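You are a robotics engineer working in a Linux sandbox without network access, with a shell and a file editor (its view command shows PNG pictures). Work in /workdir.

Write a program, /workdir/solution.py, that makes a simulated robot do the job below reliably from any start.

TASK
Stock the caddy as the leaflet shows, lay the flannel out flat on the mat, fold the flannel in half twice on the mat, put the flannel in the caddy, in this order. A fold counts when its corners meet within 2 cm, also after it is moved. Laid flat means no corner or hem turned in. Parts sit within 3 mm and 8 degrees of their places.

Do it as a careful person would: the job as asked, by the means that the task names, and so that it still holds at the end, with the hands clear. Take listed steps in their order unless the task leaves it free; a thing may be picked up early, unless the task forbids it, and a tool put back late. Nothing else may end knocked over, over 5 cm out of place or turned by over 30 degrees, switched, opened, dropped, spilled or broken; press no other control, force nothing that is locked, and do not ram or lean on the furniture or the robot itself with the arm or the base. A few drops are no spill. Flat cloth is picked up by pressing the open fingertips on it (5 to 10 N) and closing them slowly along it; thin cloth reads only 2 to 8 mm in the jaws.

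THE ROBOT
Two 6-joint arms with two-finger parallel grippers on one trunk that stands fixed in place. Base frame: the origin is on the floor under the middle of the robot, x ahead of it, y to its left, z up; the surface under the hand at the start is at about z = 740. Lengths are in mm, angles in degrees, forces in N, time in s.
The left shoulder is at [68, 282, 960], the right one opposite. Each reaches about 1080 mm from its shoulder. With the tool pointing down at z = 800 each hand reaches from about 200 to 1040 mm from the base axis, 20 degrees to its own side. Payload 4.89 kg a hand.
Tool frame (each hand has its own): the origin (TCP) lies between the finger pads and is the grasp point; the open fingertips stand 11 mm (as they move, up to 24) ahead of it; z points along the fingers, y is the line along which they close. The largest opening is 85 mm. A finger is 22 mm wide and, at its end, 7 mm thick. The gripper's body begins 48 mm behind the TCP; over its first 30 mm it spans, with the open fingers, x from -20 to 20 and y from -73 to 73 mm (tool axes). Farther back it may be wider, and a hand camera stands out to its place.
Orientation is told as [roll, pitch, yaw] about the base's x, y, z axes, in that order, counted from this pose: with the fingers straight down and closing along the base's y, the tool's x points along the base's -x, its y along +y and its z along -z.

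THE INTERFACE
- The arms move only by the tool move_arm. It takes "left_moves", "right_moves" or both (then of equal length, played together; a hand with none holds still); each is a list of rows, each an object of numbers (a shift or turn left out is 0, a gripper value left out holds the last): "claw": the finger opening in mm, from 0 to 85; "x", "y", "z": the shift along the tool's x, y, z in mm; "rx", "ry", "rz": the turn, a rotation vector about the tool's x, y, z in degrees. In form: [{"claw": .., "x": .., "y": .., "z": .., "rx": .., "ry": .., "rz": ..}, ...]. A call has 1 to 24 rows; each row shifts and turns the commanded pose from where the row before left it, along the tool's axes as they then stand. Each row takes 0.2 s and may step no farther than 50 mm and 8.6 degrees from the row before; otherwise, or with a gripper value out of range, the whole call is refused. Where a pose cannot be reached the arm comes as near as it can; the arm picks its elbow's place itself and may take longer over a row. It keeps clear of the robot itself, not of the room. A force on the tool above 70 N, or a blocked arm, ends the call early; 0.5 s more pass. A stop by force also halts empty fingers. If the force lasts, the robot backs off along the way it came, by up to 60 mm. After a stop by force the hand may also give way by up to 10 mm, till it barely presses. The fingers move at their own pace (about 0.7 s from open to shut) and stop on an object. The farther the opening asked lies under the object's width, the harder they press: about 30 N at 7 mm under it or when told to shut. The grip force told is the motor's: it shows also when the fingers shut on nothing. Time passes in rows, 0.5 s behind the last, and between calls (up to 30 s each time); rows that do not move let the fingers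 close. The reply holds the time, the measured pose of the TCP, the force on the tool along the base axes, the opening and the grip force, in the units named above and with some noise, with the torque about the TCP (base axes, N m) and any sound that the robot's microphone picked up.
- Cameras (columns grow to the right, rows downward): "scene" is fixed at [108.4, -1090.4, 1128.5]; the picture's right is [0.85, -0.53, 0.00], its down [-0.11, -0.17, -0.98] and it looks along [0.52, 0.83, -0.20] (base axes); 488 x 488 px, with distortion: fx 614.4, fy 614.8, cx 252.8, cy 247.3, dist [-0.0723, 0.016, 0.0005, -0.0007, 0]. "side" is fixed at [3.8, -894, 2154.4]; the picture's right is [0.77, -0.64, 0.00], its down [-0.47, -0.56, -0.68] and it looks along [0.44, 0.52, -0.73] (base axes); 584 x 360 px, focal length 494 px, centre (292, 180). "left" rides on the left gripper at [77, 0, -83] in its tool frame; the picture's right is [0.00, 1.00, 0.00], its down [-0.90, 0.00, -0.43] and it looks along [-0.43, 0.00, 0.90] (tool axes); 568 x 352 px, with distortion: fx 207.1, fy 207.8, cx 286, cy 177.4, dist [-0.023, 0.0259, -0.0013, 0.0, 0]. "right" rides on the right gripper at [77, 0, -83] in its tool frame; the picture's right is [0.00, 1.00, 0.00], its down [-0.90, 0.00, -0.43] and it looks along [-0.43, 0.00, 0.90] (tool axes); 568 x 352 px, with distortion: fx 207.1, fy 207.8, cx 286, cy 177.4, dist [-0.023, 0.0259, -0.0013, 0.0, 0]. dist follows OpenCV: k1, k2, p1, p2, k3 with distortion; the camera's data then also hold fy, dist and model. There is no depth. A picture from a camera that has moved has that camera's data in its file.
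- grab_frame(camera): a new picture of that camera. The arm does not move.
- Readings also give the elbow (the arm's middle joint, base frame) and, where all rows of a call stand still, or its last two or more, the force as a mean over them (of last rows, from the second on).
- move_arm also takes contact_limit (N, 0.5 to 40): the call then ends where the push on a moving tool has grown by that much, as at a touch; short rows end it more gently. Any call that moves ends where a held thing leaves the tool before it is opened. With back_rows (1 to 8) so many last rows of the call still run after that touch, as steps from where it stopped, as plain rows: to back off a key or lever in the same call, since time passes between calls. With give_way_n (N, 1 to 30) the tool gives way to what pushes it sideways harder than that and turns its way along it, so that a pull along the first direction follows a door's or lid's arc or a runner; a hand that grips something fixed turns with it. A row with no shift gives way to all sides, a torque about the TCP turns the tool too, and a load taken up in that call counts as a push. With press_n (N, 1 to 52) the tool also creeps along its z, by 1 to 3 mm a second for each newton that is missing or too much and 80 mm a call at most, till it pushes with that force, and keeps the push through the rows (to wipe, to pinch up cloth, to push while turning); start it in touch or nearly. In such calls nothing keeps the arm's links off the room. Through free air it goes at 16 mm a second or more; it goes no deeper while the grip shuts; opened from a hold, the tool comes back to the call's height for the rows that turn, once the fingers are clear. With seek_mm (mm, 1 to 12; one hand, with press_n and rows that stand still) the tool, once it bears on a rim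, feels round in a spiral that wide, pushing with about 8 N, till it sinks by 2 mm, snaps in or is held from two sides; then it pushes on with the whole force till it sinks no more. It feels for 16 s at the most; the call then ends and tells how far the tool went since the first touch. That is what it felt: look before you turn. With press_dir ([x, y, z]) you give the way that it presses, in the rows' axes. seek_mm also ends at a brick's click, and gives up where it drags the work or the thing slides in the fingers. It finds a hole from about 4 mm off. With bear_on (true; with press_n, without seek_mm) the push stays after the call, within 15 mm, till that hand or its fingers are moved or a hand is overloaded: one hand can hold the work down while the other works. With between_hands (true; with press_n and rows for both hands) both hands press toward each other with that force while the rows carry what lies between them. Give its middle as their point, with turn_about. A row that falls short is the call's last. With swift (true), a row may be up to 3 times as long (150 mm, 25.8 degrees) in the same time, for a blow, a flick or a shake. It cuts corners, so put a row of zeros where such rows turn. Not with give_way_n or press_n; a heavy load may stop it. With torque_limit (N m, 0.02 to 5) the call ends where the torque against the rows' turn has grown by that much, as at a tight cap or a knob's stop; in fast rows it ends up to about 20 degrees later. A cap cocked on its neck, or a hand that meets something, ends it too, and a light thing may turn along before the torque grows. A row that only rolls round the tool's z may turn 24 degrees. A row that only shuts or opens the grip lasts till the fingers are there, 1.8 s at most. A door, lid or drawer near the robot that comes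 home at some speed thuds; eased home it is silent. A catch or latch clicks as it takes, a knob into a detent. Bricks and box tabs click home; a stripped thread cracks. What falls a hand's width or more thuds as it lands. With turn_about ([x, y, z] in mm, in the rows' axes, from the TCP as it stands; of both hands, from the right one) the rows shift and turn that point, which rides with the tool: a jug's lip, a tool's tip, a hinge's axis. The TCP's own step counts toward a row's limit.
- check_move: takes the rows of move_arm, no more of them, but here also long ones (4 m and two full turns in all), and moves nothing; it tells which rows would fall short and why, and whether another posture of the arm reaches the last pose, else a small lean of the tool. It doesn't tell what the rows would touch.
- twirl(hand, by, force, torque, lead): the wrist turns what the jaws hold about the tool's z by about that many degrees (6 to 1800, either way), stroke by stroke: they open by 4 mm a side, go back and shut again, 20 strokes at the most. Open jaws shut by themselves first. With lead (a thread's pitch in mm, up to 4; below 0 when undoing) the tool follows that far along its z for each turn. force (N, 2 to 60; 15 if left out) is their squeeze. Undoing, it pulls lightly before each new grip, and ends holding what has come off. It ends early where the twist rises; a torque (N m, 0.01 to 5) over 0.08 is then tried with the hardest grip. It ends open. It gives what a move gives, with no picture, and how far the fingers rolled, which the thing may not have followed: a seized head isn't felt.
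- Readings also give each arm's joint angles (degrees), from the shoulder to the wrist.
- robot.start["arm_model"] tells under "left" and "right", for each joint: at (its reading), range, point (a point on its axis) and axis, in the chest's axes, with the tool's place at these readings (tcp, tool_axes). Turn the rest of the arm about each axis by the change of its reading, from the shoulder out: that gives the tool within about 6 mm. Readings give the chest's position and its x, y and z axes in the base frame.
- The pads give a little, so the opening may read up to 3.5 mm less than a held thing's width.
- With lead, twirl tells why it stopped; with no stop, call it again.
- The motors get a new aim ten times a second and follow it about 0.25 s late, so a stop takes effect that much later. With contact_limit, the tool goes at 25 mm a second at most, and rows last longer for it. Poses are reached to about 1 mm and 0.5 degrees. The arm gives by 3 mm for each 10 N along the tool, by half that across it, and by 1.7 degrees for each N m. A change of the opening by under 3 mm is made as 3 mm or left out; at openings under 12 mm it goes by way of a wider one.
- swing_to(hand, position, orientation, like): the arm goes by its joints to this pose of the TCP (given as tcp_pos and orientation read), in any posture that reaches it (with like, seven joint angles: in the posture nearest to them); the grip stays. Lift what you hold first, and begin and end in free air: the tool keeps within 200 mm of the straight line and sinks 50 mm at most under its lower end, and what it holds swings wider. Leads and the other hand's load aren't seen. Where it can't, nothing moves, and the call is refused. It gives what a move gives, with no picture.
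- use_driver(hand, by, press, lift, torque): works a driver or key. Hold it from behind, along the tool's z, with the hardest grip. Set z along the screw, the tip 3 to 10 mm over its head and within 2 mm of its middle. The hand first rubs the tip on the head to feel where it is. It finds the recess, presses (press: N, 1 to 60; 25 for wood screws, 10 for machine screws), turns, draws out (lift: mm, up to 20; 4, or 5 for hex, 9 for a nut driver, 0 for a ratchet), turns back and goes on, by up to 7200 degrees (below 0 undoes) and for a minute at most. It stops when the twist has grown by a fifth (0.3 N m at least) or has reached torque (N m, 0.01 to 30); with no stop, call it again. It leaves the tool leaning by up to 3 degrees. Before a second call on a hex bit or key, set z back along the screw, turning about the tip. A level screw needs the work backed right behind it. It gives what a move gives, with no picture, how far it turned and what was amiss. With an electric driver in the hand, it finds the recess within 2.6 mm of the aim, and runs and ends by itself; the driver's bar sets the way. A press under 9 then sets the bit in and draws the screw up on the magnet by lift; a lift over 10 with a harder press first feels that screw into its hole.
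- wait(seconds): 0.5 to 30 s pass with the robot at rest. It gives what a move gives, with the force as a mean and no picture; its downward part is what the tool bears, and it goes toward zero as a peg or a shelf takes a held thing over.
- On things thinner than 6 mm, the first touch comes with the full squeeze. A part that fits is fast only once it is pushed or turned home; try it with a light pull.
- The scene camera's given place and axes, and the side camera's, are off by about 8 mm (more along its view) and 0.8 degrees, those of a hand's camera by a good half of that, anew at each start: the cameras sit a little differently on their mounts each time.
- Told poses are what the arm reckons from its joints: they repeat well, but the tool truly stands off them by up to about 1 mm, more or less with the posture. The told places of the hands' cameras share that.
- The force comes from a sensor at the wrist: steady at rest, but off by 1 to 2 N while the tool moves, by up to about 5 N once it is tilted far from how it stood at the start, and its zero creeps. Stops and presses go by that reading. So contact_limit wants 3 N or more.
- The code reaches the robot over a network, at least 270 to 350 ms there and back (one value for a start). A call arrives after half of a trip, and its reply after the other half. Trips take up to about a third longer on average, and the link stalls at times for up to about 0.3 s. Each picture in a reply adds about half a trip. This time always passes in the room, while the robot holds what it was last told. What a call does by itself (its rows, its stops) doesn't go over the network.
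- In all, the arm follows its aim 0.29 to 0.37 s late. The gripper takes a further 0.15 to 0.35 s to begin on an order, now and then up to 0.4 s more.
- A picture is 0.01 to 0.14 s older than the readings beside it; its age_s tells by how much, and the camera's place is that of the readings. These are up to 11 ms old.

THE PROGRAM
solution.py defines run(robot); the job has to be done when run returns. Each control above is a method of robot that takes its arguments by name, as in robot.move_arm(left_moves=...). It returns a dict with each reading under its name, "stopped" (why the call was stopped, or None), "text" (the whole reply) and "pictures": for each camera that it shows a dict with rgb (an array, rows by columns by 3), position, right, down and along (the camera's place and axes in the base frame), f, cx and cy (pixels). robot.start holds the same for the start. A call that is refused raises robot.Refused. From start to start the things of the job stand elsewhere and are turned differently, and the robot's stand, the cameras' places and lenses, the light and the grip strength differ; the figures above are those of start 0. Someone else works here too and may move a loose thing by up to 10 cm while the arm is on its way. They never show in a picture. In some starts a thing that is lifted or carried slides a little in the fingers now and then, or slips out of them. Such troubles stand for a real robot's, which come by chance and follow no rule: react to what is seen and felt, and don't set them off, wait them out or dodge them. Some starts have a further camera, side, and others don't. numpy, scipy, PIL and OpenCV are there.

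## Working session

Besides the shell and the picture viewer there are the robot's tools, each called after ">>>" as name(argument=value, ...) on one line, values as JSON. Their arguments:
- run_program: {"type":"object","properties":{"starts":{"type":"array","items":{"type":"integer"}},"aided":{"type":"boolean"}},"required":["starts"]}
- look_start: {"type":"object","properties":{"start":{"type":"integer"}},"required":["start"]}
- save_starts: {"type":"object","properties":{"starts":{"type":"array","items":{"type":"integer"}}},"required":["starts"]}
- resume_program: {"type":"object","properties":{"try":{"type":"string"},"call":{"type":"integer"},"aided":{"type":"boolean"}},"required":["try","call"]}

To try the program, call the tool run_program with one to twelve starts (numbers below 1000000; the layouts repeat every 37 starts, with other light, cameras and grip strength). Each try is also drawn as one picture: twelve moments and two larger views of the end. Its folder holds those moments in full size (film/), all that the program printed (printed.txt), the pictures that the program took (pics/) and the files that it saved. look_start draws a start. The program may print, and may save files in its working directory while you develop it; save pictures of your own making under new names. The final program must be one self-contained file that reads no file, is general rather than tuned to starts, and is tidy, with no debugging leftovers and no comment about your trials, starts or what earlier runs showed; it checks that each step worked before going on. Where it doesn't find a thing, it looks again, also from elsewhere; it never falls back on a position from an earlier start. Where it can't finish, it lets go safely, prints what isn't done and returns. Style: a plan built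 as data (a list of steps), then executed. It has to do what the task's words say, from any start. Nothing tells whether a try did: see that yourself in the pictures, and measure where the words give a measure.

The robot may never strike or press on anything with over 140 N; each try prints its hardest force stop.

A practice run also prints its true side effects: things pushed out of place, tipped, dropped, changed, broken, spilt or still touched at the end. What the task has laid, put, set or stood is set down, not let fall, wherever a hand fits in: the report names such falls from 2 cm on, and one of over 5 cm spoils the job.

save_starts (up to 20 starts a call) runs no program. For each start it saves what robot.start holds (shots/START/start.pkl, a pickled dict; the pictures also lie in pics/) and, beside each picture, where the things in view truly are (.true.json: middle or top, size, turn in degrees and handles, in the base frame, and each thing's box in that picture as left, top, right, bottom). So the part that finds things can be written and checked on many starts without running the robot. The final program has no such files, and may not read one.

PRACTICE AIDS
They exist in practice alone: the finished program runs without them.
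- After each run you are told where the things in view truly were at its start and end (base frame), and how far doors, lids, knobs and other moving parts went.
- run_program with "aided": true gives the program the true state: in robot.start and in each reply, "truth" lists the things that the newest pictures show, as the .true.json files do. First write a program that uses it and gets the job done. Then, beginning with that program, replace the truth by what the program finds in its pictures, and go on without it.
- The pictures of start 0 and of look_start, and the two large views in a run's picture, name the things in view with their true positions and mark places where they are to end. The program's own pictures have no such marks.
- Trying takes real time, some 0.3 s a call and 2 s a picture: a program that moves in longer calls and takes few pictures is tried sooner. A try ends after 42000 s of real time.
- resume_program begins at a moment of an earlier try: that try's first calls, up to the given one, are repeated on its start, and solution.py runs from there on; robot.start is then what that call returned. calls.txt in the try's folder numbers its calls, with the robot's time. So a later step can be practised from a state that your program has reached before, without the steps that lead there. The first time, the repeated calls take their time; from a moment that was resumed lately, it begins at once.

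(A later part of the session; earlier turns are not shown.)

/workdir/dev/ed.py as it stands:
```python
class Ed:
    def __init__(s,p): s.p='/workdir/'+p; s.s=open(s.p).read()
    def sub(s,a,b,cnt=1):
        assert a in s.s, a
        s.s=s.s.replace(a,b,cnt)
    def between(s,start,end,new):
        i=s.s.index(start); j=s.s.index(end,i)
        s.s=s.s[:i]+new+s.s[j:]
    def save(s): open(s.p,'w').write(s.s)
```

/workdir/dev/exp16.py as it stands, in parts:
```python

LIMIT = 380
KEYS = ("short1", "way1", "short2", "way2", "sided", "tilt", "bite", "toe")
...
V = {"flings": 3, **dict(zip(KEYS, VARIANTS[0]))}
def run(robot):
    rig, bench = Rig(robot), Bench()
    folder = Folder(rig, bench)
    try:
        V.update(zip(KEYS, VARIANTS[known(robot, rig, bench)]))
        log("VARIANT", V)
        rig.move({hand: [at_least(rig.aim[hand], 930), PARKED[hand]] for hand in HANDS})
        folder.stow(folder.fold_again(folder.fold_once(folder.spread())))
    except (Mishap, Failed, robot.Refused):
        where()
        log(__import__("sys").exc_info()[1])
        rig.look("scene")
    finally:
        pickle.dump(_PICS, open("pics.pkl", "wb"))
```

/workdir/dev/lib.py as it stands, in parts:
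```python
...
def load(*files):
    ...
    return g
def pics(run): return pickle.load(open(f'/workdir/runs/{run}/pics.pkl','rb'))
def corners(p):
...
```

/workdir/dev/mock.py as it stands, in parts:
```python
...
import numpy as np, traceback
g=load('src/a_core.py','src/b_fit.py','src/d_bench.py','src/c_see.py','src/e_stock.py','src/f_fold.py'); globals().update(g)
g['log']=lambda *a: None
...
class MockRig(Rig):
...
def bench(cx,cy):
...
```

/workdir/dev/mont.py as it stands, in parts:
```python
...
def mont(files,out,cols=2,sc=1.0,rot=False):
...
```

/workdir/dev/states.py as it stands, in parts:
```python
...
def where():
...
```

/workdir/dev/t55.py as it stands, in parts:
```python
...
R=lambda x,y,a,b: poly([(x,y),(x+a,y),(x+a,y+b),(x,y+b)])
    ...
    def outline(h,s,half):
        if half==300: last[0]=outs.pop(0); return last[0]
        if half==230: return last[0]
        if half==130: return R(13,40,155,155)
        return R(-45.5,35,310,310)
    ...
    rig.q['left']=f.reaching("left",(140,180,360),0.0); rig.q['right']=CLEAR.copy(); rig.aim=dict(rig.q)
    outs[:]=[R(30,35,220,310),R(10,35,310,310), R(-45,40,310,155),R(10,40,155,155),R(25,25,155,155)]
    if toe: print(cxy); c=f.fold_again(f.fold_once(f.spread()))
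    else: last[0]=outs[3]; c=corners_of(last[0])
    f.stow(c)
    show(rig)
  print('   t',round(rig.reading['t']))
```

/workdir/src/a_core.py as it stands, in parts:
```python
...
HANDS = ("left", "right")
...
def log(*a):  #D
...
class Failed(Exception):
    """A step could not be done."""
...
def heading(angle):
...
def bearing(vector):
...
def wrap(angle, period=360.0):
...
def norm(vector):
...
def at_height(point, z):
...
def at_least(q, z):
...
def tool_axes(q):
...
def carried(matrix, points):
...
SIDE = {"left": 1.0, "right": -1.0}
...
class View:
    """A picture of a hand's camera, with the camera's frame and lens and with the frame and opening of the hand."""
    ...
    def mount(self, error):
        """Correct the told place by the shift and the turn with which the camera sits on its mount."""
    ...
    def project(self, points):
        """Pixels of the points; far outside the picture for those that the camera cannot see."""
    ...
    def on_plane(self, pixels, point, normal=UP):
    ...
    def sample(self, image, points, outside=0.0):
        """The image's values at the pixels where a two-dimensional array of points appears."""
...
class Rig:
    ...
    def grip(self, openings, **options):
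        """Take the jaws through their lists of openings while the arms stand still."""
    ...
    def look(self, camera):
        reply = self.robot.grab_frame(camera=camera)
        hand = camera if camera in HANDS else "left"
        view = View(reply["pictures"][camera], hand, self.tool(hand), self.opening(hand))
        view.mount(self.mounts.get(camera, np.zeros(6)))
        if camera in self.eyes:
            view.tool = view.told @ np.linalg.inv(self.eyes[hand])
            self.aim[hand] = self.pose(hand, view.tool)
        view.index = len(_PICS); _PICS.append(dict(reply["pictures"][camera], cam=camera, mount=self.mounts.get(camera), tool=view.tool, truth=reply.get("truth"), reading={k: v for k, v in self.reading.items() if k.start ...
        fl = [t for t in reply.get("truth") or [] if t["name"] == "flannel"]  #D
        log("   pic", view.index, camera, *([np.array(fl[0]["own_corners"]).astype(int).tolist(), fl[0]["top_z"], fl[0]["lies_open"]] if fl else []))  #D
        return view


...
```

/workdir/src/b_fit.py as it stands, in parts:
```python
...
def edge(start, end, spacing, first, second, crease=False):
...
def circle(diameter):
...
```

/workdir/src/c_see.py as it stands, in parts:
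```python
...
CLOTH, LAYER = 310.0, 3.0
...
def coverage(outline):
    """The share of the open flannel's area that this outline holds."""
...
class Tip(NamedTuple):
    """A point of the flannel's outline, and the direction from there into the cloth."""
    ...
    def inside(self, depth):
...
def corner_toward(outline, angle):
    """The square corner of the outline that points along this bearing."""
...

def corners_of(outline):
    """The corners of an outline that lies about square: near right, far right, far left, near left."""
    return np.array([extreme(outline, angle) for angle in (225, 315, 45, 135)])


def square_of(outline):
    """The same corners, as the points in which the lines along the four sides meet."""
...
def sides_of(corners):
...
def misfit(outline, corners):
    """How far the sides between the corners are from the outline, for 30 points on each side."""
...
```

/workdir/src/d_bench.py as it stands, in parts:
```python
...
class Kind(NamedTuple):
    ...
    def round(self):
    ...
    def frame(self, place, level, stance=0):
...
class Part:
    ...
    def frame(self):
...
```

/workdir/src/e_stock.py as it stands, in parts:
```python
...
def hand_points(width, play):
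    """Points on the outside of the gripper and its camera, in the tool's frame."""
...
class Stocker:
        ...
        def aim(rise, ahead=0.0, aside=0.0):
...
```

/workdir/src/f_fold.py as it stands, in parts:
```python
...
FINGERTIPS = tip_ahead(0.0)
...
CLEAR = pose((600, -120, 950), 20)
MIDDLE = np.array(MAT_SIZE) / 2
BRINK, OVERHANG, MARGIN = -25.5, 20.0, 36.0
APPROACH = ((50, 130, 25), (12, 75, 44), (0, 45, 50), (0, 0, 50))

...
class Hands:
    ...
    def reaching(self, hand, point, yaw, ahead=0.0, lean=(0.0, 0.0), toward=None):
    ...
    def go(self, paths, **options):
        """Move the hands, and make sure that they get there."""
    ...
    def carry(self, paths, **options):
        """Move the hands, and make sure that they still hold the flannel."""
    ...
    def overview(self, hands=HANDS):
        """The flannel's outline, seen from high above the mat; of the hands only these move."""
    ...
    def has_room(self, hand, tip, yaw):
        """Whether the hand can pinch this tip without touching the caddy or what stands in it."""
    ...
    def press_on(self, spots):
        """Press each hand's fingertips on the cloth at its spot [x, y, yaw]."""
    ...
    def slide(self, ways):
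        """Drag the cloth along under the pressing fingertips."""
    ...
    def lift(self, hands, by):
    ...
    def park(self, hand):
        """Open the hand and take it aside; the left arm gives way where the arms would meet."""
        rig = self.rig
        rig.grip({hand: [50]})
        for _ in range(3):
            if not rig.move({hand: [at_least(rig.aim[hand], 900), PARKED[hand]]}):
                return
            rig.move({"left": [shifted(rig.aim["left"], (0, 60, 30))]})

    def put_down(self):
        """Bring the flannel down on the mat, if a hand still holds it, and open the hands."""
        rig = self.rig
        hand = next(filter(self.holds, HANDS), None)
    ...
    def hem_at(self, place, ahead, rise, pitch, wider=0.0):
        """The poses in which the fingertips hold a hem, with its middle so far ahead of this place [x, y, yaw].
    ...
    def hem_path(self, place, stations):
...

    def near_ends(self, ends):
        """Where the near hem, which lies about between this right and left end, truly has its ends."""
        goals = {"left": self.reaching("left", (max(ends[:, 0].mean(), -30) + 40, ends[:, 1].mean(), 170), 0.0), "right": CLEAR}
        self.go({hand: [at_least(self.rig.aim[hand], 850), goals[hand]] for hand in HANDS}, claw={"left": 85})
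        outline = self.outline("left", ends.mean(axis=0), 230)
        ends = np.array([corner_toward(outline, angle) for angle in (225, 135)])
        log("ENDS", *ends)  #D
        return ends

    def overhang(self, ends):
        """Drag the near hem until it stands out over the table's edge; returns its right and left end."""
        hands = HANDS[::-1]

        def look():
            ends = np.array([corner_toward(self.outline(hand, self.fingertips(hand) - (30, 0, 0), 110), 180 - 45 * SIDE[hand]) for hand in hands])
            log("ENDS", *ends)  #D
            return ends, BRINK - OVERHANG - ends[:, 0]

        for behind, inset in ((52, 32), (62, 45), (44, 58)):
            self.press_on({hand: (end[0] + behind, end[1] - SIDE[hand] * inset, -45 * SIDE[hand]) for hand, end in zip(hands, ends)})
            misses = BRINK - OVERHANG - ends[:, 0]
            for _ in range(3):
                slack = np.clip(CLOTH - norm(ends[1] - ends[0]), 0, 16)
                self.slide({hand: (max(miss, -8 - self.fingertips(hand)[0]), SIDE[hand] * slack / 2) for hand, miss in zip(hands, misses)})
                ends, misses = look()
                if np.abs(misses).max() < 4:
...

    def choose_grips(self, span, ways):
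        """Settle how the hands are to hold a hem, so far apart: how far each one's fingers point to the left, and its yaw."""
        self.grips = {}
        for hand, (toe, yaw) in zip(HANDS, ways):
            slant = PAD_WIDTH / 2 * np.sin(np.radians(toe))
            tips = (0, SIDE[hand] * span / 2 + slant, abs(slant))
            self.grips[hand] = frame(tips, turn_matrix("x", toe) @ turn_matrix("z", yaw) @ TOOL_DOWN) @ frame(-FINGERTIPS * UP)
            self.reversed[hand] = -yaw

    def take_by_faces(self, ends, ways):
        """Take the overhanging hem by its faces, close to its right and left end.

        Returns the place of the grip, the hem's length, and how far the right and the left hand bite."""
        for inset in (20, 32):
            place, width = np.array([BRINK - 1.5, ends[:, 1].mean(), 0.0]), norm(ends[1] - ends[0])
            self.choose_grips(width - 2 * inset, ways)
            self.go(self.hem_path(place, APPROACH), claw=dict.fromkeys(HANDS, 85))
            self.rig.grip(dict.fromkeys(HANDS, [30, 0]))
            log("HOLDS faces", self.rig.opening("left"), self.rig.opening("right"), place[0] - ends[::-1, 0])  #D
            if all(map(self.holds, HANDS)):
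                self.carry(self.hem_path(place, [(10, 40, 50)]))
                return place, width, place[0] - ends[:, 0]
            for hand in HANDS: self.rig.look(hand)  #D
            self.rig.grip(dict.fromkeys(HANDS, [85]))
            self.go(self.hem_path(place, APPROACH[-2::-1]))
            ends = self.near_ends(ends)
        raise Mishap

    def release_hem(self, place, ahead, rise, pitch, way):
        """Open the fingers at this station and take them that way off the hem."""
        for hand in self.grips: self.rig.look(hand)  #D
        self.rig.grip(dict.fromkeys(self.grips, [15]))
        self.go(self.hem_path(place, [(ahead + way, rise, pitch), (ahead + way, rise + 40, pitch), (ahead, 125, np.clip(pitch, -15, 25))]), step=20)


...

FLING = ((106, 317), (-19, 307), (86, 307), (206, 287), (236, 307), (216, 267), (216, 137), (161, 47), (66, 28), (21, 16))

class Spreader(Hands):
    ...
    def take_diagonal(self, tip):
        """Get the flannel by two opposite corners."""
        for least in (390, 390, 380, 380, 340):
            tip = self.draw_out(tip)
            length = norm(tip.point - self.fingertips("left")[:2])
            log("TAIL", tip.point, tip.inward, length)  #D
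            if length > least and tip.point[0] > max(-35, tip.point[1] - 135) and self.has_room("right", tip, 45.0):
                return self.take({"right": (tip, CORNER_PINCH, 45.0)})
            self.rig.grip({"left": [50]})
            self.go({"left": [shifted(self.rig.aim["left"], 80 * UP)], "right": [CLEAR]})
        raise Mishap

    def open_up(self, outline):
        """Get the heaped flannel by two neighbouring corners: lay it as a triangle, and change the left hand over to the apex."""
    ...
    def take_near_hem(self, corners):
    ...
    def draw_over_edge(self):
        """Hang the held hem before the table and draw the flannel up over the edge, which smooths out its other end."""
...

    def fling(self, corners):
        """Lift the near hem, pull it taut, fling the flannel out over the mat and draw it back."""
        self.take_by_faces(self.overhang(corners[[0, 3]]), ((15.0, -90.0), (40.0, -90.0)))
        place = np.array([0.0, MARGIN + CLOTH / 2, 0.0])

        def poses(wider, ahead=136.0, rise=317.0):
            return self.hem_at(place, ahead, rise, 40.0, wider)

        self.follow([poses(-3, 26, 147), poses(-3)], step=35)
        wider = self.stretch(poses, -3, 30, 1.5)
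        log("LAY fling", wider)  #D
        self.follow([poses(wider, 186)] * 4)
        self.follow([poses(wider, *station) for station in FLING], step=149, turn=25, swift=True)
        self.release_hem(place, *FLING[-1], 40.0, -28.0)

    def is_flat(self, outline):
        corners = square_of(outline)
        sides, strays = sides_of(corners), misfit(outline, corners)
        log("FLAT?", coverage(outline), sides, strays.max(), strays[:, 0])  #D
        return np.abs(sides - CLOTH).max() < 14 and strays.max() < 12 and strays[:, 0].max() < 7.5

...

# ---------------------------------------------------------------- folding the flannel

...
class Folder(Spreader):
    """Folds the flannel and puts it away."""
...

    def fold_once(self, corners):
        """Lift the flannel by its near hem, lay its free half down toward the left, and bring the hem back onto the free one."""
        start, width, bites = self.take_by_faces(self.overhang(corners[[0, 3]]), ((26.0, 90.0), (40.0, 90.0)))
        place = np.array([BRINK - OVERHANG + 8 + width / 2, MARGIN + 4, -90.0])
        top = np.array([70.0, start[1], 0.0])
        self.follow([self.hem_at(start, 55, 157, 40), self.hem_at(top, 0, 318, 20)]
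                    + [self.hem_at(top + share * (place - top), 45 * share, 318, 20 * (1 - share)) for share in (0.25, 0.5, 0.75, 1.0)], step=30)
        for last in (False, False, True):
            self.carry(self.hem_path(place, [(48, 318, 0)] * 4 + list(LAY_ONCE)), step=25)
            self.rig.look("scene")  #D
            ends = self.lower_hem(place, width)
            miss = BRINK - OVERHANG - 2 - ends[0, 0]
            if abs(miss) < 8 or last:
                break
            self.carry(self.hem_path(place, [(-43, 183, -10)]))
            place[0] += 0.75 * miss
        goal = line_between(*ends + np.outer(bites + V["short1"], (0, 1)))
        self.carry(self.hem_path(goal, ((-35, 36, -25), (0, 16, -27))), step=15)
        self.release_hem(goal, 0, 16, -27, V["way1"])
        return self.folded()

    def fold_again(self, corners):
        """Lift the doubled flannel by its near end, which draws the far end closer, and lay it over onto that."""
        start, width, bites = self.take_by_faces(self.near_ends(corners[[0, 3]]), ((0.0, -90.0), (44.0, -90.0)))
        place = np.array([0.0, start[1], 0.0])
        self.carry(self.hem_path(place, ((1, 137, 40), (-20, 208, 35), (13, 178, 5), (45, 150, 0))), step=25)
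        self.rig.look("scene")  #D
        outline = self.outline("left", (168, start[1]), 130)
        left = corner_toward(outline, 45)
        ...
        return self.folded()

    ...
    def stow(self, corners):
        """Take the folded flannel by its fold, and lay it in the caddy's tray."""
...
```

View /workdir/v/a.png

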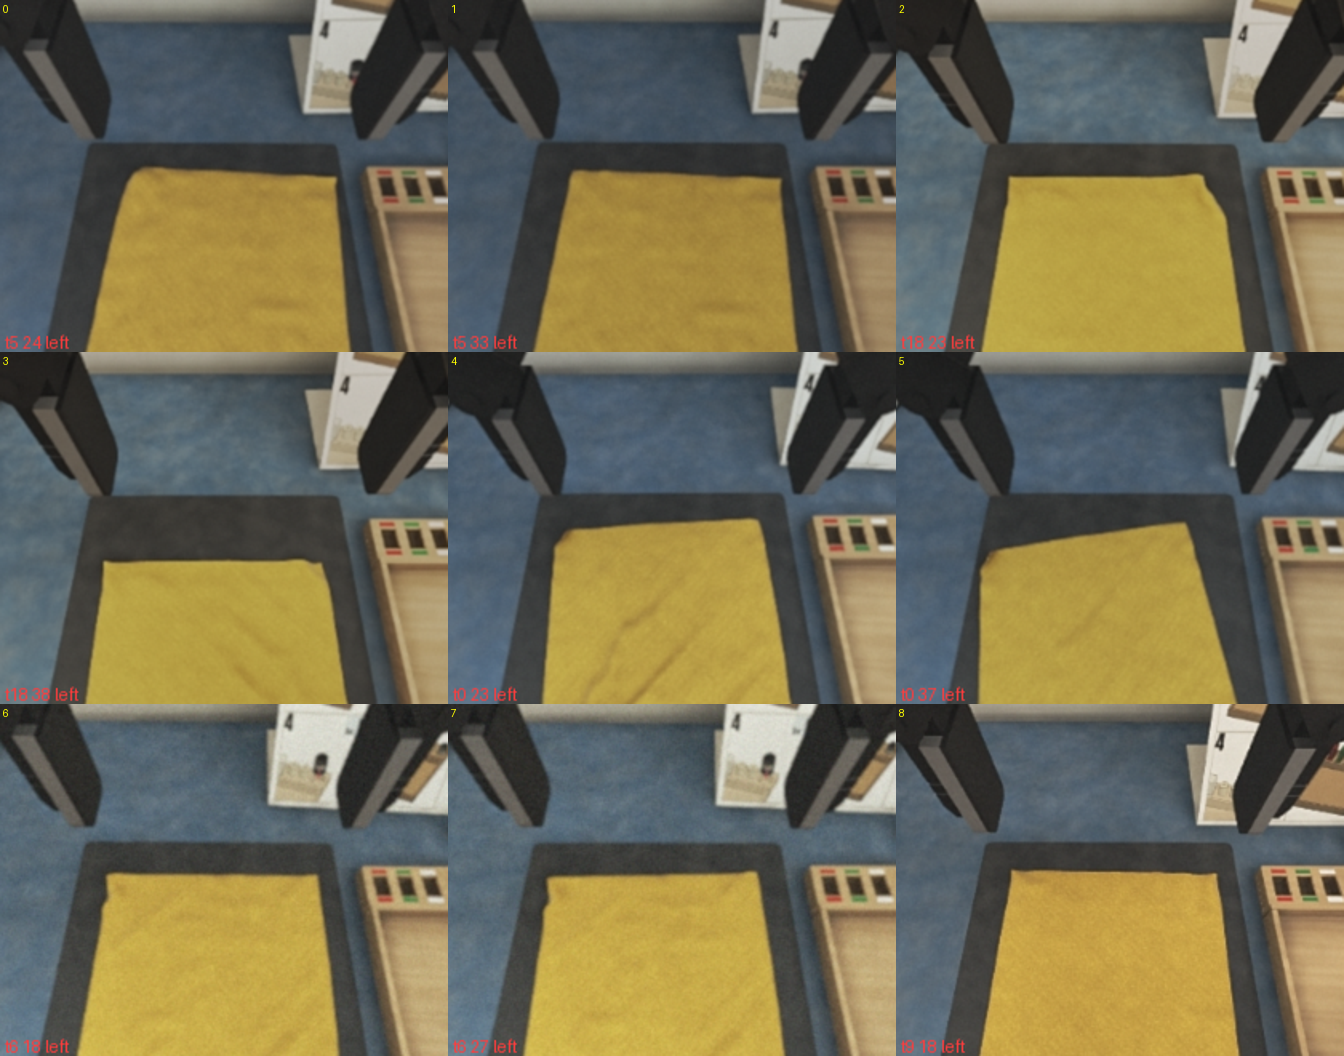

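```bash
cd /workdir/dev; cat > t60.py <<'E'
# top-down crops of the four corners: t60.py run:idx ...
from lib import *
import sys,pickle,numpy as np,cv2
from mont import mont
g=load('src/a_core.py','src/b_fit.py','src/d_bench.py','src/c_see.py'); globals().update(g)
ims=[]
for a in sys.argv[1:]:
    run,idx=a.split(':'); P=pickle.load(open(f'/workdir/runs/{run}/pics.pkl','rb'))
    for i in map(int,idx.split(',')):
        p=P[i]; v=View(p,p['cam'],p['tool'],85); v.mount(p['mount'])
        C=np.array([t for t in p['truth'] if t['name']=='flannel'][0]['own_corners'],float); m=C.mean(0)
        for ang in (225,315,45,135):
            c=C[((C-m)[:,:2]@heading(ang)).argmax()]; mid=c[:2]-15*heading(ang)
            u=np.arange(45,-45,-0.5); pts=np.stack([*np.meshgrid(mid[0]+u,mid[1]+u,indexing='ij'),np.full((180,180),745.)],-1)
            im=np.clip(v.sample(v.rgb,pts),0,255).astype(np.uint8).copy()
            q=v.on_plane(v.project(c[None]),np.array([0,0,745.]))[0]
            cv2.circle(im,(int((mid[1]+45-q[1])*2),int((mid[0]+45-q[0])*2)),2,(255,0,0),-1)
            cv2.putText(im,f"{run[9:]}:{i} z{c[2]-742:.0f}",(20,175),0,0.4,(255,255,255)); ims.append(im)
mont(ims,'/workdir/v/a.png',8,1.0)
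E
python t60.py 042_start6:18,27 042_start9:18 042_start5:24,33 042_start0:23 042_start18:23 041_start8:18
```

```text
(no output)
```

View /workdir/v/a.png

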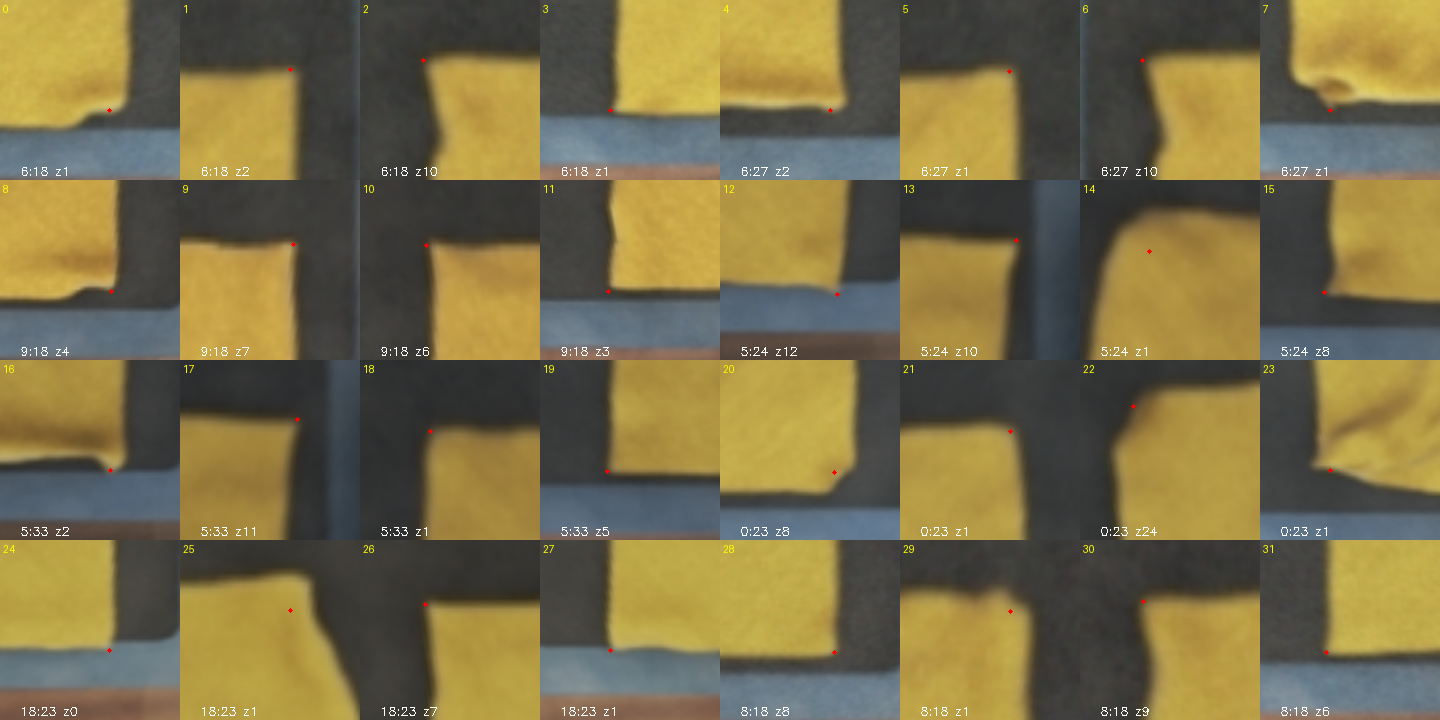

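```bash
cd /workdir/dev; cp ../src/f_fold.py f_fold_v8.txt; cat > e1.py <<'E'
from ed import Ed
e=Ed('src/f_fold.py')
e.sub("BRINK, OVERHANG, MARGIN = -25.5, 20.0, 36.0\nAPPROACH = ((50, 130, 25), (12, 75, 44), (0, 45, 50), (0, 0, 50))",
"""BRINK, OVERHANG, MARGIN = -25.5, 21.0, 36.0
APPROACH = ((50, 130, 25), (12, 75, 44), (0, 45, 50), (0, 0, 50))
SCOOP = ((15, -13, 85), (15, -13, 52), (11.5, -9.5, 40), (7.5, -6.5, 28), (4, -3, 16), (0, 0, 0))""")
e.between("    def near_ends(self, ends):","    def choose_grips",'''    def near_ends(self, ends):
        """Where the near hem, which lies about between this right and left end, truly has its ends.

        It is seen at a slant, so that what droops over the table's edge counts with its length."""
        x, y = ends.mean(axis=0)
        goals = {"left": self.reaching("left", (max(x, BRINK - OVERHANG) - 35, y, 130), 0.0), "right": CLEAR}
        self.go({hand: [at_least(self.rig.aim[hand], 850), goals[hand]] for hand in HANDS}, claw={"left": 85})
        ends = ends_of(self.outline("left", (x, y), 230))
        log("ENDS", *ends)  #D
        return ends

    def overhang(self, ends):
        """Drag the near hem until it stands out over the table's edge; returns its right and left end."""
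        hands = HANDS[::-1]
        for behind, inset in ((52, 32), (56, 32), (64, 45), (48, 58)):
            misses, slack = BRINK - OVERHANG - ends[:, 0], np.clip(CLOTH - norm(ends[1] - ends[0]), 0, 16)
            if np.abs(misses).max() < 6:
                break
            spots = {hand: (max(end[0] + behind, 12), end[1] - SIDE[hand] * inset, -45 * SIDE[hand]) for hand, end in zip(hands, ends)}
            self.press_on(spots)
            self.slide({hand: (max(miss, -8 - spots[hand][0]), SIDE[hand] * slack / 2) for hand, miss in zip(hands, misses)})
            ends = self.near_ends(ends + np.outer(misses, (1, 0)))
        return ends

''')
e.between("    def take_by_faces","    def release_hem",'''    def take_by_faces(self, ends, ways, ready):
        """Take the overhanging hem by its faces, close to its right and left end; ready(ends) gets it ready for that.

        Returns the place of the grip, the hem's length, and how far the right and the left hand bite."""
        for inset in (20, 32, 24):
            ends = ready(ends)
            place, width = np.array([BRINK - 1.5, ends[:, 1].mean(), 0.0]), norm(ends[1] - ends[0])
            self.choose_grips(width - 2 * inset, ways)
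            self.go(self.hem_path(place, APPROACH), claw=dict.fromkeys(HANDS, 85))
            for ahead, rise, opening in SCOOP:
                self.go(self.hem_path(place, [(ahead, rise, 50)]), claw=dict.fromkeys(HANDS, opening))
            self.rig.grip(dict.fromkeys(HANDS, [0, 0]))
            log("HOLDS faces", self.rig.opening("left"), self.rig.opening("right"), place[0] - ends[::-1, 0])  #D
            for hand in HANDS: self.rig.look(hand)  #D
            if all(1.0 < self.rig.opening(hand) < 6 for hand in HANDS):
                self.carry(self.hem_path(place, [(10, 40, 50)]))
                return place, width, place[0] - ends[:, 0]
            self.rig.grip(dict.fromkeys(HANDS, [85]))
            self.go(self.hem_path(place, APPROACH[-2::-1]))
            ends = self.near_ends(ends)
        raise Mishap

''')
e.sub("(161, 47), (66, 28), (21, 16))","(161, 47), (76, 28), (34, 16))")
e.sub("for least in (390, 390, 380, 380, 340):","for least in (390, 385, 375, 365, 340):")
e.sub("    def fling(self, corners):","    def fling(self, ends):")
e.sub("self.take_by_faces(self.overhang(corners[[0, 3]]), ((15.0, -90.0), (40.0, -90.0)))","self.take_by_faces(ends, ((15.0, -90.0), (40.0, -90.0)), self.overhang)")
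e.between("    def is_flat","# ---------------------------------------------------------------- folding",'''    def stroke_out(self, tip):
        """Stroke a corner that stands up or lies turned over outward, and press it down."""
        yaw = wrap(tip.inward, 180)
        self.go({"left": [self.reaching("left", at_height(tip.inside(depth), rise), yaw, FINGERTIPS) for depth, rise in ((55, 90), (55, 20), (55, 8))]},
                claw={"left": 0})
        self.go({"left": [self.reaching("left", at_height(tip.inside(depth), 7), yaw, FINGERTIPS) for depth in (30, 10)]}, step=10)
        self.rig.grip({"left": [0] * 5}, press_n=4.0)

    def spread(self):
        flings, stroked = 0, False
        for _ in range(12):
            try:
                outline = self.overview()
                if coverage(outline) > 0.9:
                    corners = square_of(outline)
                    sides, strays = sides_of(corners), misfit(outline, corners)
                    log("FLAT?", coverage(outline), sides, strays.max(), strays[:, 0])  #D
                    square = np.abs(sides - CLOTH).max() < 14 and strays[:, 5:-4].max() < 10
                    if square and strays[:, 0].max() < 9.5 or flings >= V["flings"]:
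                        return ends_of(outline)
                    if square and not stroked:
                        for corner in corners[strays[:, 0] >= 9.5]:
                            log("IRON", corner)  #D
                            self.stroke_out(Tip(corner, bearing(corners.mean(axis=0) - corner)))
                        stroked = True
                        continue
                if self.rig.reading["t"] > LIMIT: raise Failed  #D
                corners = corners_of(outline)
                hem, bow = sides_of(corners)[3], misfit(outline, corners)[3].max()
                log("HEM", hem, coverage(outline), bow)  #D
                opened = 210 < hem < 335 and coverage(outline) > 0.4
                if opened and hem > 285 and bow < 14 and corners[0, 1] > -12:
                    self.fling(ends_of(outline))
                    flings, stroked = flings + 1, False
                elif opened and self.has_room("right", Tip(corners[0], 45.0), 45.0):
                    self.take_near_hem(corners)
                    self.draw_over_edge()
                else:
                    self.open_up(outline)
                    self.draw_over_edge()
            except Mishap:
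                where()  #D
                self.put_down()
        raise Failed("the flannel would not lie flat")


''')
e.sub("    def fold_once(self, corners):","    def fold_once(self, ends):")
e.sub("self.take_by_faces(self.overhang(corners[[0, 3]]), ((26.0, 90.0), (40.0, 90.0)))","self.take_by_faces(ends, ((26.0, 90.0), (40.0, 90.0)), self.overhang)")
e.sub("self.take_by_faces(self.near_ends(corners[[0, 3]]), ((0.0, -90.0), (44.0, -90.0)))","self.take_by_faces(corners[[0, 3]], ((0.0, -90.0), (44.0, -90.0)), self.near_ends)")
e.save()
e=Ed('src/c_see.py')
e.sub("def corners_of(outline):",'''def ends_of(outline):
    """The right and the left end of the outline's near side."""
    return np.array([corner_toward(outline, angle) for angle in (225, 135)])


def corners_of(outline):''')
e.save()
E
python e1.py; grep -n "take_by_faces\|near_ends" ../src/f_fold.py | cut -c1-160
```

```text
206:    def near_ends(self, ends):
227:            ends = self.near_ends(ends + np.outer(misses, (1, 0)))
239:    def take_by_faces(self, ends, ways, ready):
258:            ends = self.near_ends(ends)
361:        self.take_by_faces(ends, ((15.0, -90.0), (40.0, -90.0)), self.overhang)
439:        start, width, bites = self.take_by_faces(ends, ((26.0, 90.0), (40.0, 90.0)), self.overhang)
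460:        start, width, bites = self.take_by_faces(corners[[0, 3]], ((0.0, -90.0), (44.0, -90.0)), self.near_ends)
482:        ends = self.near_ends(corners[[0, 3]])
```

```bash
cd /workdir/dev; cat > e2.py <<'E'
from ed import Ed
e=Ed('src/f_fold.py')
e.sub("    def take_by_faces(self, ends, ways, ready):\n        \"\"\"Take the overhanging hem by its faces, close to its right and left end; ready(ends) gets it ready for that.",
"    def take_by_faces(self, ends, ways, drag=True):\n        \"\"\"Take the near hem by its faces, close to its right and left end, where it stands out over the table's edge.")
e.sub("            ends = ready(ends)\n","            ends = self.near_ends(ends)\n            if drag:\n                ends = self.overhang(ends)\n")
e.sub("            self.go(self.hem_path(place, APPROACH[-2::-1]))\n            ends = self.near_ends(ends)\n","            self.go(self.hem_path(place, APPROACH[-2::-1]))\n")
e.sub("(40.0, -90.0)), self.overhang)","(40.0, -90.0)))")
e.sub("(40.0, 90.0)), self.overhang)","(40.0, 90.0)))")
e.sub("(44.0, -90.0)), self.near_ends)","(44.0, -90.0)), drag=False)")
e.sub("            ends = self.near_ends(ends + np.outer","            self.lift(hands, 40)\n            ends = self.near_ends(ends + np.outer")
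e.sub("np.abs(sides - CLOTH).max() < 14 and","sides.min() > CLOTH - 6 and sides.max() < CLOTH + 16 and")
e.save()
s=open('exp16.py').read()
s=s.replace("LIMIT = 380","LIMIT = 420").replace('''        folder.stow(folder.fold_again(folder.fold_once(folder.spread())))
''','''        for _ in range(3):
            try:
                return folder.stow(folder.fold_again(folder.fold_once(folder.spread())))
            except Mishap:
                where()
                rig.look("scene")
                folder.put_down()
''')
open('exp17.py','w').write(s)
s=open('t55.py').read()
s=s.replace("if half==230: return last[0]","if half==230: return R(s[0],35,300,310) if last[0][:,1].max()>300 else last[0]").replace("outs[:]=[R(30,35,220,310),R(10,35,310,310),","outs[:]=[R(30,35,220,310),R(20,35,310,310),")
s=s.replace("    f.stow(c)\n","    f.stow(c)\n    if toe:\n      for p,a in (((335,345),225),((335,36),135),((20,36),45),((20,345),-45)): f.stroke_out(Tip(np.array(p,float),a)); f.lift(['left'],100)\n")
open('t55.py','w').write(s)
E
python e2.py; python t55.py exp17.py
```

```text
(813, -40)
   take_by_faces<fold_once gap 114 spare 112 roll 86 reg 0.91 lean 60 rows 30 caddy 27 low -2 bend 238 body 298
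   release_hem<stow gap 41 spare 215 roll 96 reg 0.88 lean 33 rows 8 caddy 4 low 11 bend 163 body 505
   lift gap 428 spare -1 roll 59 reg 1.00 lean 7 rows 12 caddy 40 low 38 bend 134 body 464
   release_hem<stow gap 273 spare 162 roll 63 reg 0.99 lean 14 rows 8 caddy 4 low 11 bend 142 body 464
   t 31
(813, 60)
   take_by_faces<fold_once gap 114 spare 103 roll 76 reg 0.94 lean 60 rows 30 caddy 27 low -2 bend 242 body 287
   release_hem<stow gap 41 spare 247 roll 106 reg 0.90 lean 33 rows 8 caddy 4 low 11 bend 164 body 524
   lift gap 450 spare 0 roll 68 reg 1.00 lean 3 rows 12 caddy 41 low 39 bend 133 body 464
   release_hem<stow gap 373 spare 219 roll 70 reg 1.00 lean 14 rows 8 caddy 4 low 11 bend 149 body 464
   t 31
(763, -140)
   take_by_faces<fold_once gap 114 spare 97 roll 98 reg 0.83 lean 60 rows 30 caddy 27 low -2 bend 233 body 283
   release_hem<stow gap 41 spare 196 roll 85 reg 0.86 lean 33 rows 8 caddy 4 low 11 bend 164 body 426
   lift gap 340 spare 2 roll 66 reg 1.00 lean 5 rows 12 caddy 41 low 38 bend 138 body 451
   release_hem<stow gap 175 spare 133 roll 54 reg 0.99 lean 14 rows 8 caddy 4 low 11 bend 137 body 464
   t 31
(763, 60)
   take_by_faces<fold_once gap 114 spare 53 roll 75 reg 0.95 lean 60 rows 30 caddy 27 low -2 bend 252 body 233
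   release_hem<stow gap 41 spare 278 roll 107 reg 0.91 lean 33 rows 8 caddy 4 low 11 bend 169 body 478
   release_hem<stow gap 375 spare 261 roll 68 reg 1.00 lean 14 rows 8 caddy 4 low 11 bend 153 body 464
   t 31
(813, -90)
   take_by_faces<fold_once gap 114 spare 125 roll 91 reg 0.88 lean 60 rows 30 caddy 27 low -2 bend 233 body 311
   release_hem<stow gap 41 spare 187 roll 91 reg 0.87 lean 33 rows 8 caddy 4 low 11 bend 162 body 489
   lift gap 383 spare -1 roll 61 reg 1.00 lean 11 rows 12 caddy 39 low 37 bend 134 body 464
   release_hem<stow gap 223 spare 131 roll 59 reg 0.99 lean 14 rows 8 caddy 4 low 11 bend 137 body 464
   t 31
(763, -40)
   take_by_faces<fold_once gap 114 spare 64 roll 85 reg 0.91 lean 60 rows 30 caddy 27 low -2 bend 247 body 246
   release_hem<stow gap 41 spare 256 roll 97 reg 0.88 lean 33 rows 8 caddy 4 low 11 bend 168 body 456
   release_hem<stow gap 275 spare 201 roll 61 reg 0.99 lean 14 rows 8 caddy 4 low 11 bend 146 body 464
   t 31
```

```bash
cd /workdir; grep -n "def hand_points" -A16 src/d_bench.py; grep -n "PARKED" src/d_bench.py src/e_stock.py | head -3; cd dev; cat > t61.py <<'E'
from mock import *
b=bench(763,-40); rig=MockRig(); f=Folder(rig,b)
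for ways in (((26.,90.),(40.,90.)),((15.,-90.),(40.,-90.))):
  f.choose_grips(270,ways)
  for a,r,o in ((0,0,85),)+SCOOP:
    P=f.hem_at(np.array([BRINK-1.5,190,0]),a,r,50)
    for h,q in P.items():
        hp=hand_points(o,0); pts=carried(np.linalg.inv(f.mat)@frame(q[:3],tool_axes(q)),hp); d=np.maximum(pts[:,2]+2,BRINK-pts[:,0]); i=d.argmin()
        cam=hp[:,0]>40; dc=d[cam].min()
        print(ways[0][1],a,r,o,h,round(d[i],1),hp[i],pts[i],'cam',round(dc,1))
E
python t61.py
```

```text
src/e_stock.py:118:PARKED = {"left": pose((640, 480, 1000)), "right": pose((640, -420, 1000))}
src/e_stock.py:166:        if norm(self.rig.aim[other] - PARKED[other]) > 10:
src/e_stock.py:167:            self.rig.move({other: [at_least(self.rig.aim[other], 930), PARKED[other]]})
90.0 0 0 85 left 36.7 [102.4   0.  -71.6] [-62.2 195.8  29.6] cam 36.7
90.0 0 0 85 right 12.7 [102.4   0.  -71.6] [-38.2 -77.9   9.4] cam 12.7
90.0 15 -13 85 left 21.7 [102.4   0.  -71.6] [-47.2 195.8  16.6] cam 21.7
90.0 15 -13 85 right -1.6 [102.4   0.  -71.6] [-23.2 -77.9  -3.6] cam -1.6
90.0 15 -13 52 left 5.8 [11.  26.  20.4] [-31.3 318.3 -30.8] cam 21.7
90.0 15 -13 52 right -1.6 [102.4   0.  -71.6] [-23.2 -77.9  -3.6] cam -1.6
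90.0 11.5 -9.5 40 left 4.1 [11.  20.  22.4] [-29.6 319.2 -23.8] cam 25.2
90.0 11.5 -9.5 40 right 1.9 [102.4   0.  -71.6] [-26.7 -77.9  -0.1] cam 1.9
90.0 7.5 -6.5 28 left 3.3 [11.  14.  23.7] [-28.8 319.7 -17. ] cam 29.2
90.0 7.5 -6.5 28 right 3.3 [11.  14.  23.7] [-28.8  53.3 -17. ] cam 5.2
90.0 4 -3 16 left 2.5 [11.   8.  24.3] [-28.  320.   -9.2] cam 32.7
90.0 4 -3 16 right 2.6 [11.   8.  24.3] [-28.1  53.7  -9.2] cam 8.7
90.0 0 0 0 left 2.0 [11.   0.  24.1] [-27.  319.9  -0. ] cam 36.7
90.0 0 0 0 right 2.0 [11.   0.  24.1] [-27.   53.6  -0. ] cam 12.7
-90.0 0 0 85 left 39.0 [-11.  -42.5  10.4] [-64.5 313.7 -24. ] cam 85.5
-90.0 0 0 85 right 36.9 [-11.  -42.5  10.4] [-62.4  44.8 -25.8] cam 95.4
-90.0 15 -13 85 left 24.0 [-11.  -42.5  10.4] [-49.5 313.7 -37. ] cam 70.5
-90.0 15 -13 85 right 21.9 [-11.  -42.5  10.4] [-47.4  44.8 -38.8] cam 80.4
-90.0 15 -13 52 left 6.0 [-11.  -26.   20.4] [-31.5 316.3 -30.6] cam 70.5
-90.0 15 -13 52 right 5.4 [-11.  -26.   20.4] [-30.9  51.2 -31.1] cam 80.4
-90.0 11.5 -9.5 40 left 4.1 [-11.  -20.   22.4] [-29.6 316.8 -23.7] cam 74.0
-90.0 11.5 -9.5 40 right 3.9 [-11.  -20.   22.4] [-29.4  52.5 -24. ] cam 83.9
-90.0 7.5 -6.5 28 left 3.3 [-11.  -14.   23.7] [-28.8 317.1 -16.9] cam 78.0
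-90.0 7.5 -6.5 28 right 3.3 [-11.  -14.   23.7] [-28.8  53.3 -17. ] cam 87.9
-90.0 4 -3 16 left 2.5 [-11.   -8.   24.3] [-28.  317.3  -9.2] cam 81.5
-90.0 4 -3 16 right 2.6 [-11.   -8.   24.3] [-28.1  53.7  -9.2] cam 91.4
-90.0 0 0 0 left 2.0 [-11.    0.   24.1] [-27.  317.2  -0. ] cam 85.5
-90.0 0 0 0 right 2.0 [-11.    0.   24.1] [-27.   53.6  -0. ] cam 95.4
```

```bash
cd /workdir/dev; sed -i 's/((26.0, 90.0), (40.0, 90.0))/((26.0, 90.0), (35.0, 90.0))/' ../src/f_fold.py; python t55.py exp17.py -v | grep "fold_once" | grep -v "near_ends\|overhang\|overview" | head -24; python t55.py exp17.py | grep -v "stow\|lift"
```

```text
   take_by_faces<fold_once gap 114 spare 112 roll 86 reg 0.91 lean 58 rows 30 caddy 36 low 1 bend 238 body 298
   fold_once gap 58 spare 64 roll 86 reg 0.85 lean 56 rows 98 caddy 17 low 12 bend 223 body 320
   release_hem<fold_once gap 72 spare 108 roll 44 reg 0.85 lean 43 rows 9 caddy 15 low 9 bend 192 body 531
   take_by_faces<fold_once gap 114 spare 103 roll 76 reg 0.95 lean 58 rows 30 caddy 36 low 1 bend 242 body 287
   fold_once gap 35 spare 22 roll 76 reg 0.88 lean 56 rows 98 caddy 17 low 12 bend 227 body 311
   release_hem<fold_once gap 72 spare 148 roll 49 reg 0.87 lean 43 rows 9 caddy 15 low 9 bend 182 body 610
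   take_by_faces<fold_once gap 114 spare 97 roll 98 reg 0.83 lean 58 rows 30 caddy 36 low 1 bend 233 body 283
   fold_once gap 72 spare 61 roll 98 reg 0.83 lean 56 rows 98 caddy 17 low 12 bend 219 body 304
   release_hem<fold_once gap 77 spare 99 roll 40 reg 0.83 lean 43 rows 9 caddy 15 low 9 bend 204 body 421
   take_by_faces<fold_once gap 114 spare 53 roll 75 reg 0.95 lean 58 rows 30 caddy 36 low 1 bend 252 body 233
   fold_once gap 44 spare 45 roll 75 reg 0.88 lean 56 rows 98 caddy 17 low 12 bend 235 body 257
   release_hem<fold_once gap 72 spare 183 roll 51 reg 0.87 lean 43 rows 9 caddy 15 low 9 bend 185 body 581
   take_by_faces<fold_once gap 114 spare 125 roll 91 reg 0.88 lean 58 rows 30 caddy 36 low 1 bend 233 body 311
   fold_once gap 68 spare 44 roll 91 reg 0.84 lean 56 rows 98 caddy 17 low 12 bend 218 body 333
   release_hem<fold_once gap 74 spare 83 roll 42 reg 0.84 lean 43 rows 9 caddy 15 low 9 bend 196 body 494
   take_by_faces<fold_once gap 114 spare 64 roll 85 reg 0.91 lean 58 rows 30 caddy 36 low 1 bend 247 body 246
   fold_once gap 66 spare 77 roll 86 reg 0.85 lean 56 rows 98 caddy 17 low 12 bend 230 body 269
   release_hem<fold_once gap 73 spare 152 roll 47 reg 0.85 lean 43 rows 9 caddy 15 low 9 bend 195 body 498
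(813, -40)
   t 31
(813, 60)
   t 31
(763, -140)
   t 31
(763, 60)
   t 31
(813, -90)
   t 31
(763, -40)
   t 31
```

```bash
cd /workdir; dev/build.sh src/a_core.py src/b_fit.py src/d_bench.py src/c_see.py src/e_stock.py src/f_fold.py dev/states.py dev/exp17.py
```

```text
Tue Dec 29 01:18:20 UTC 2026
```

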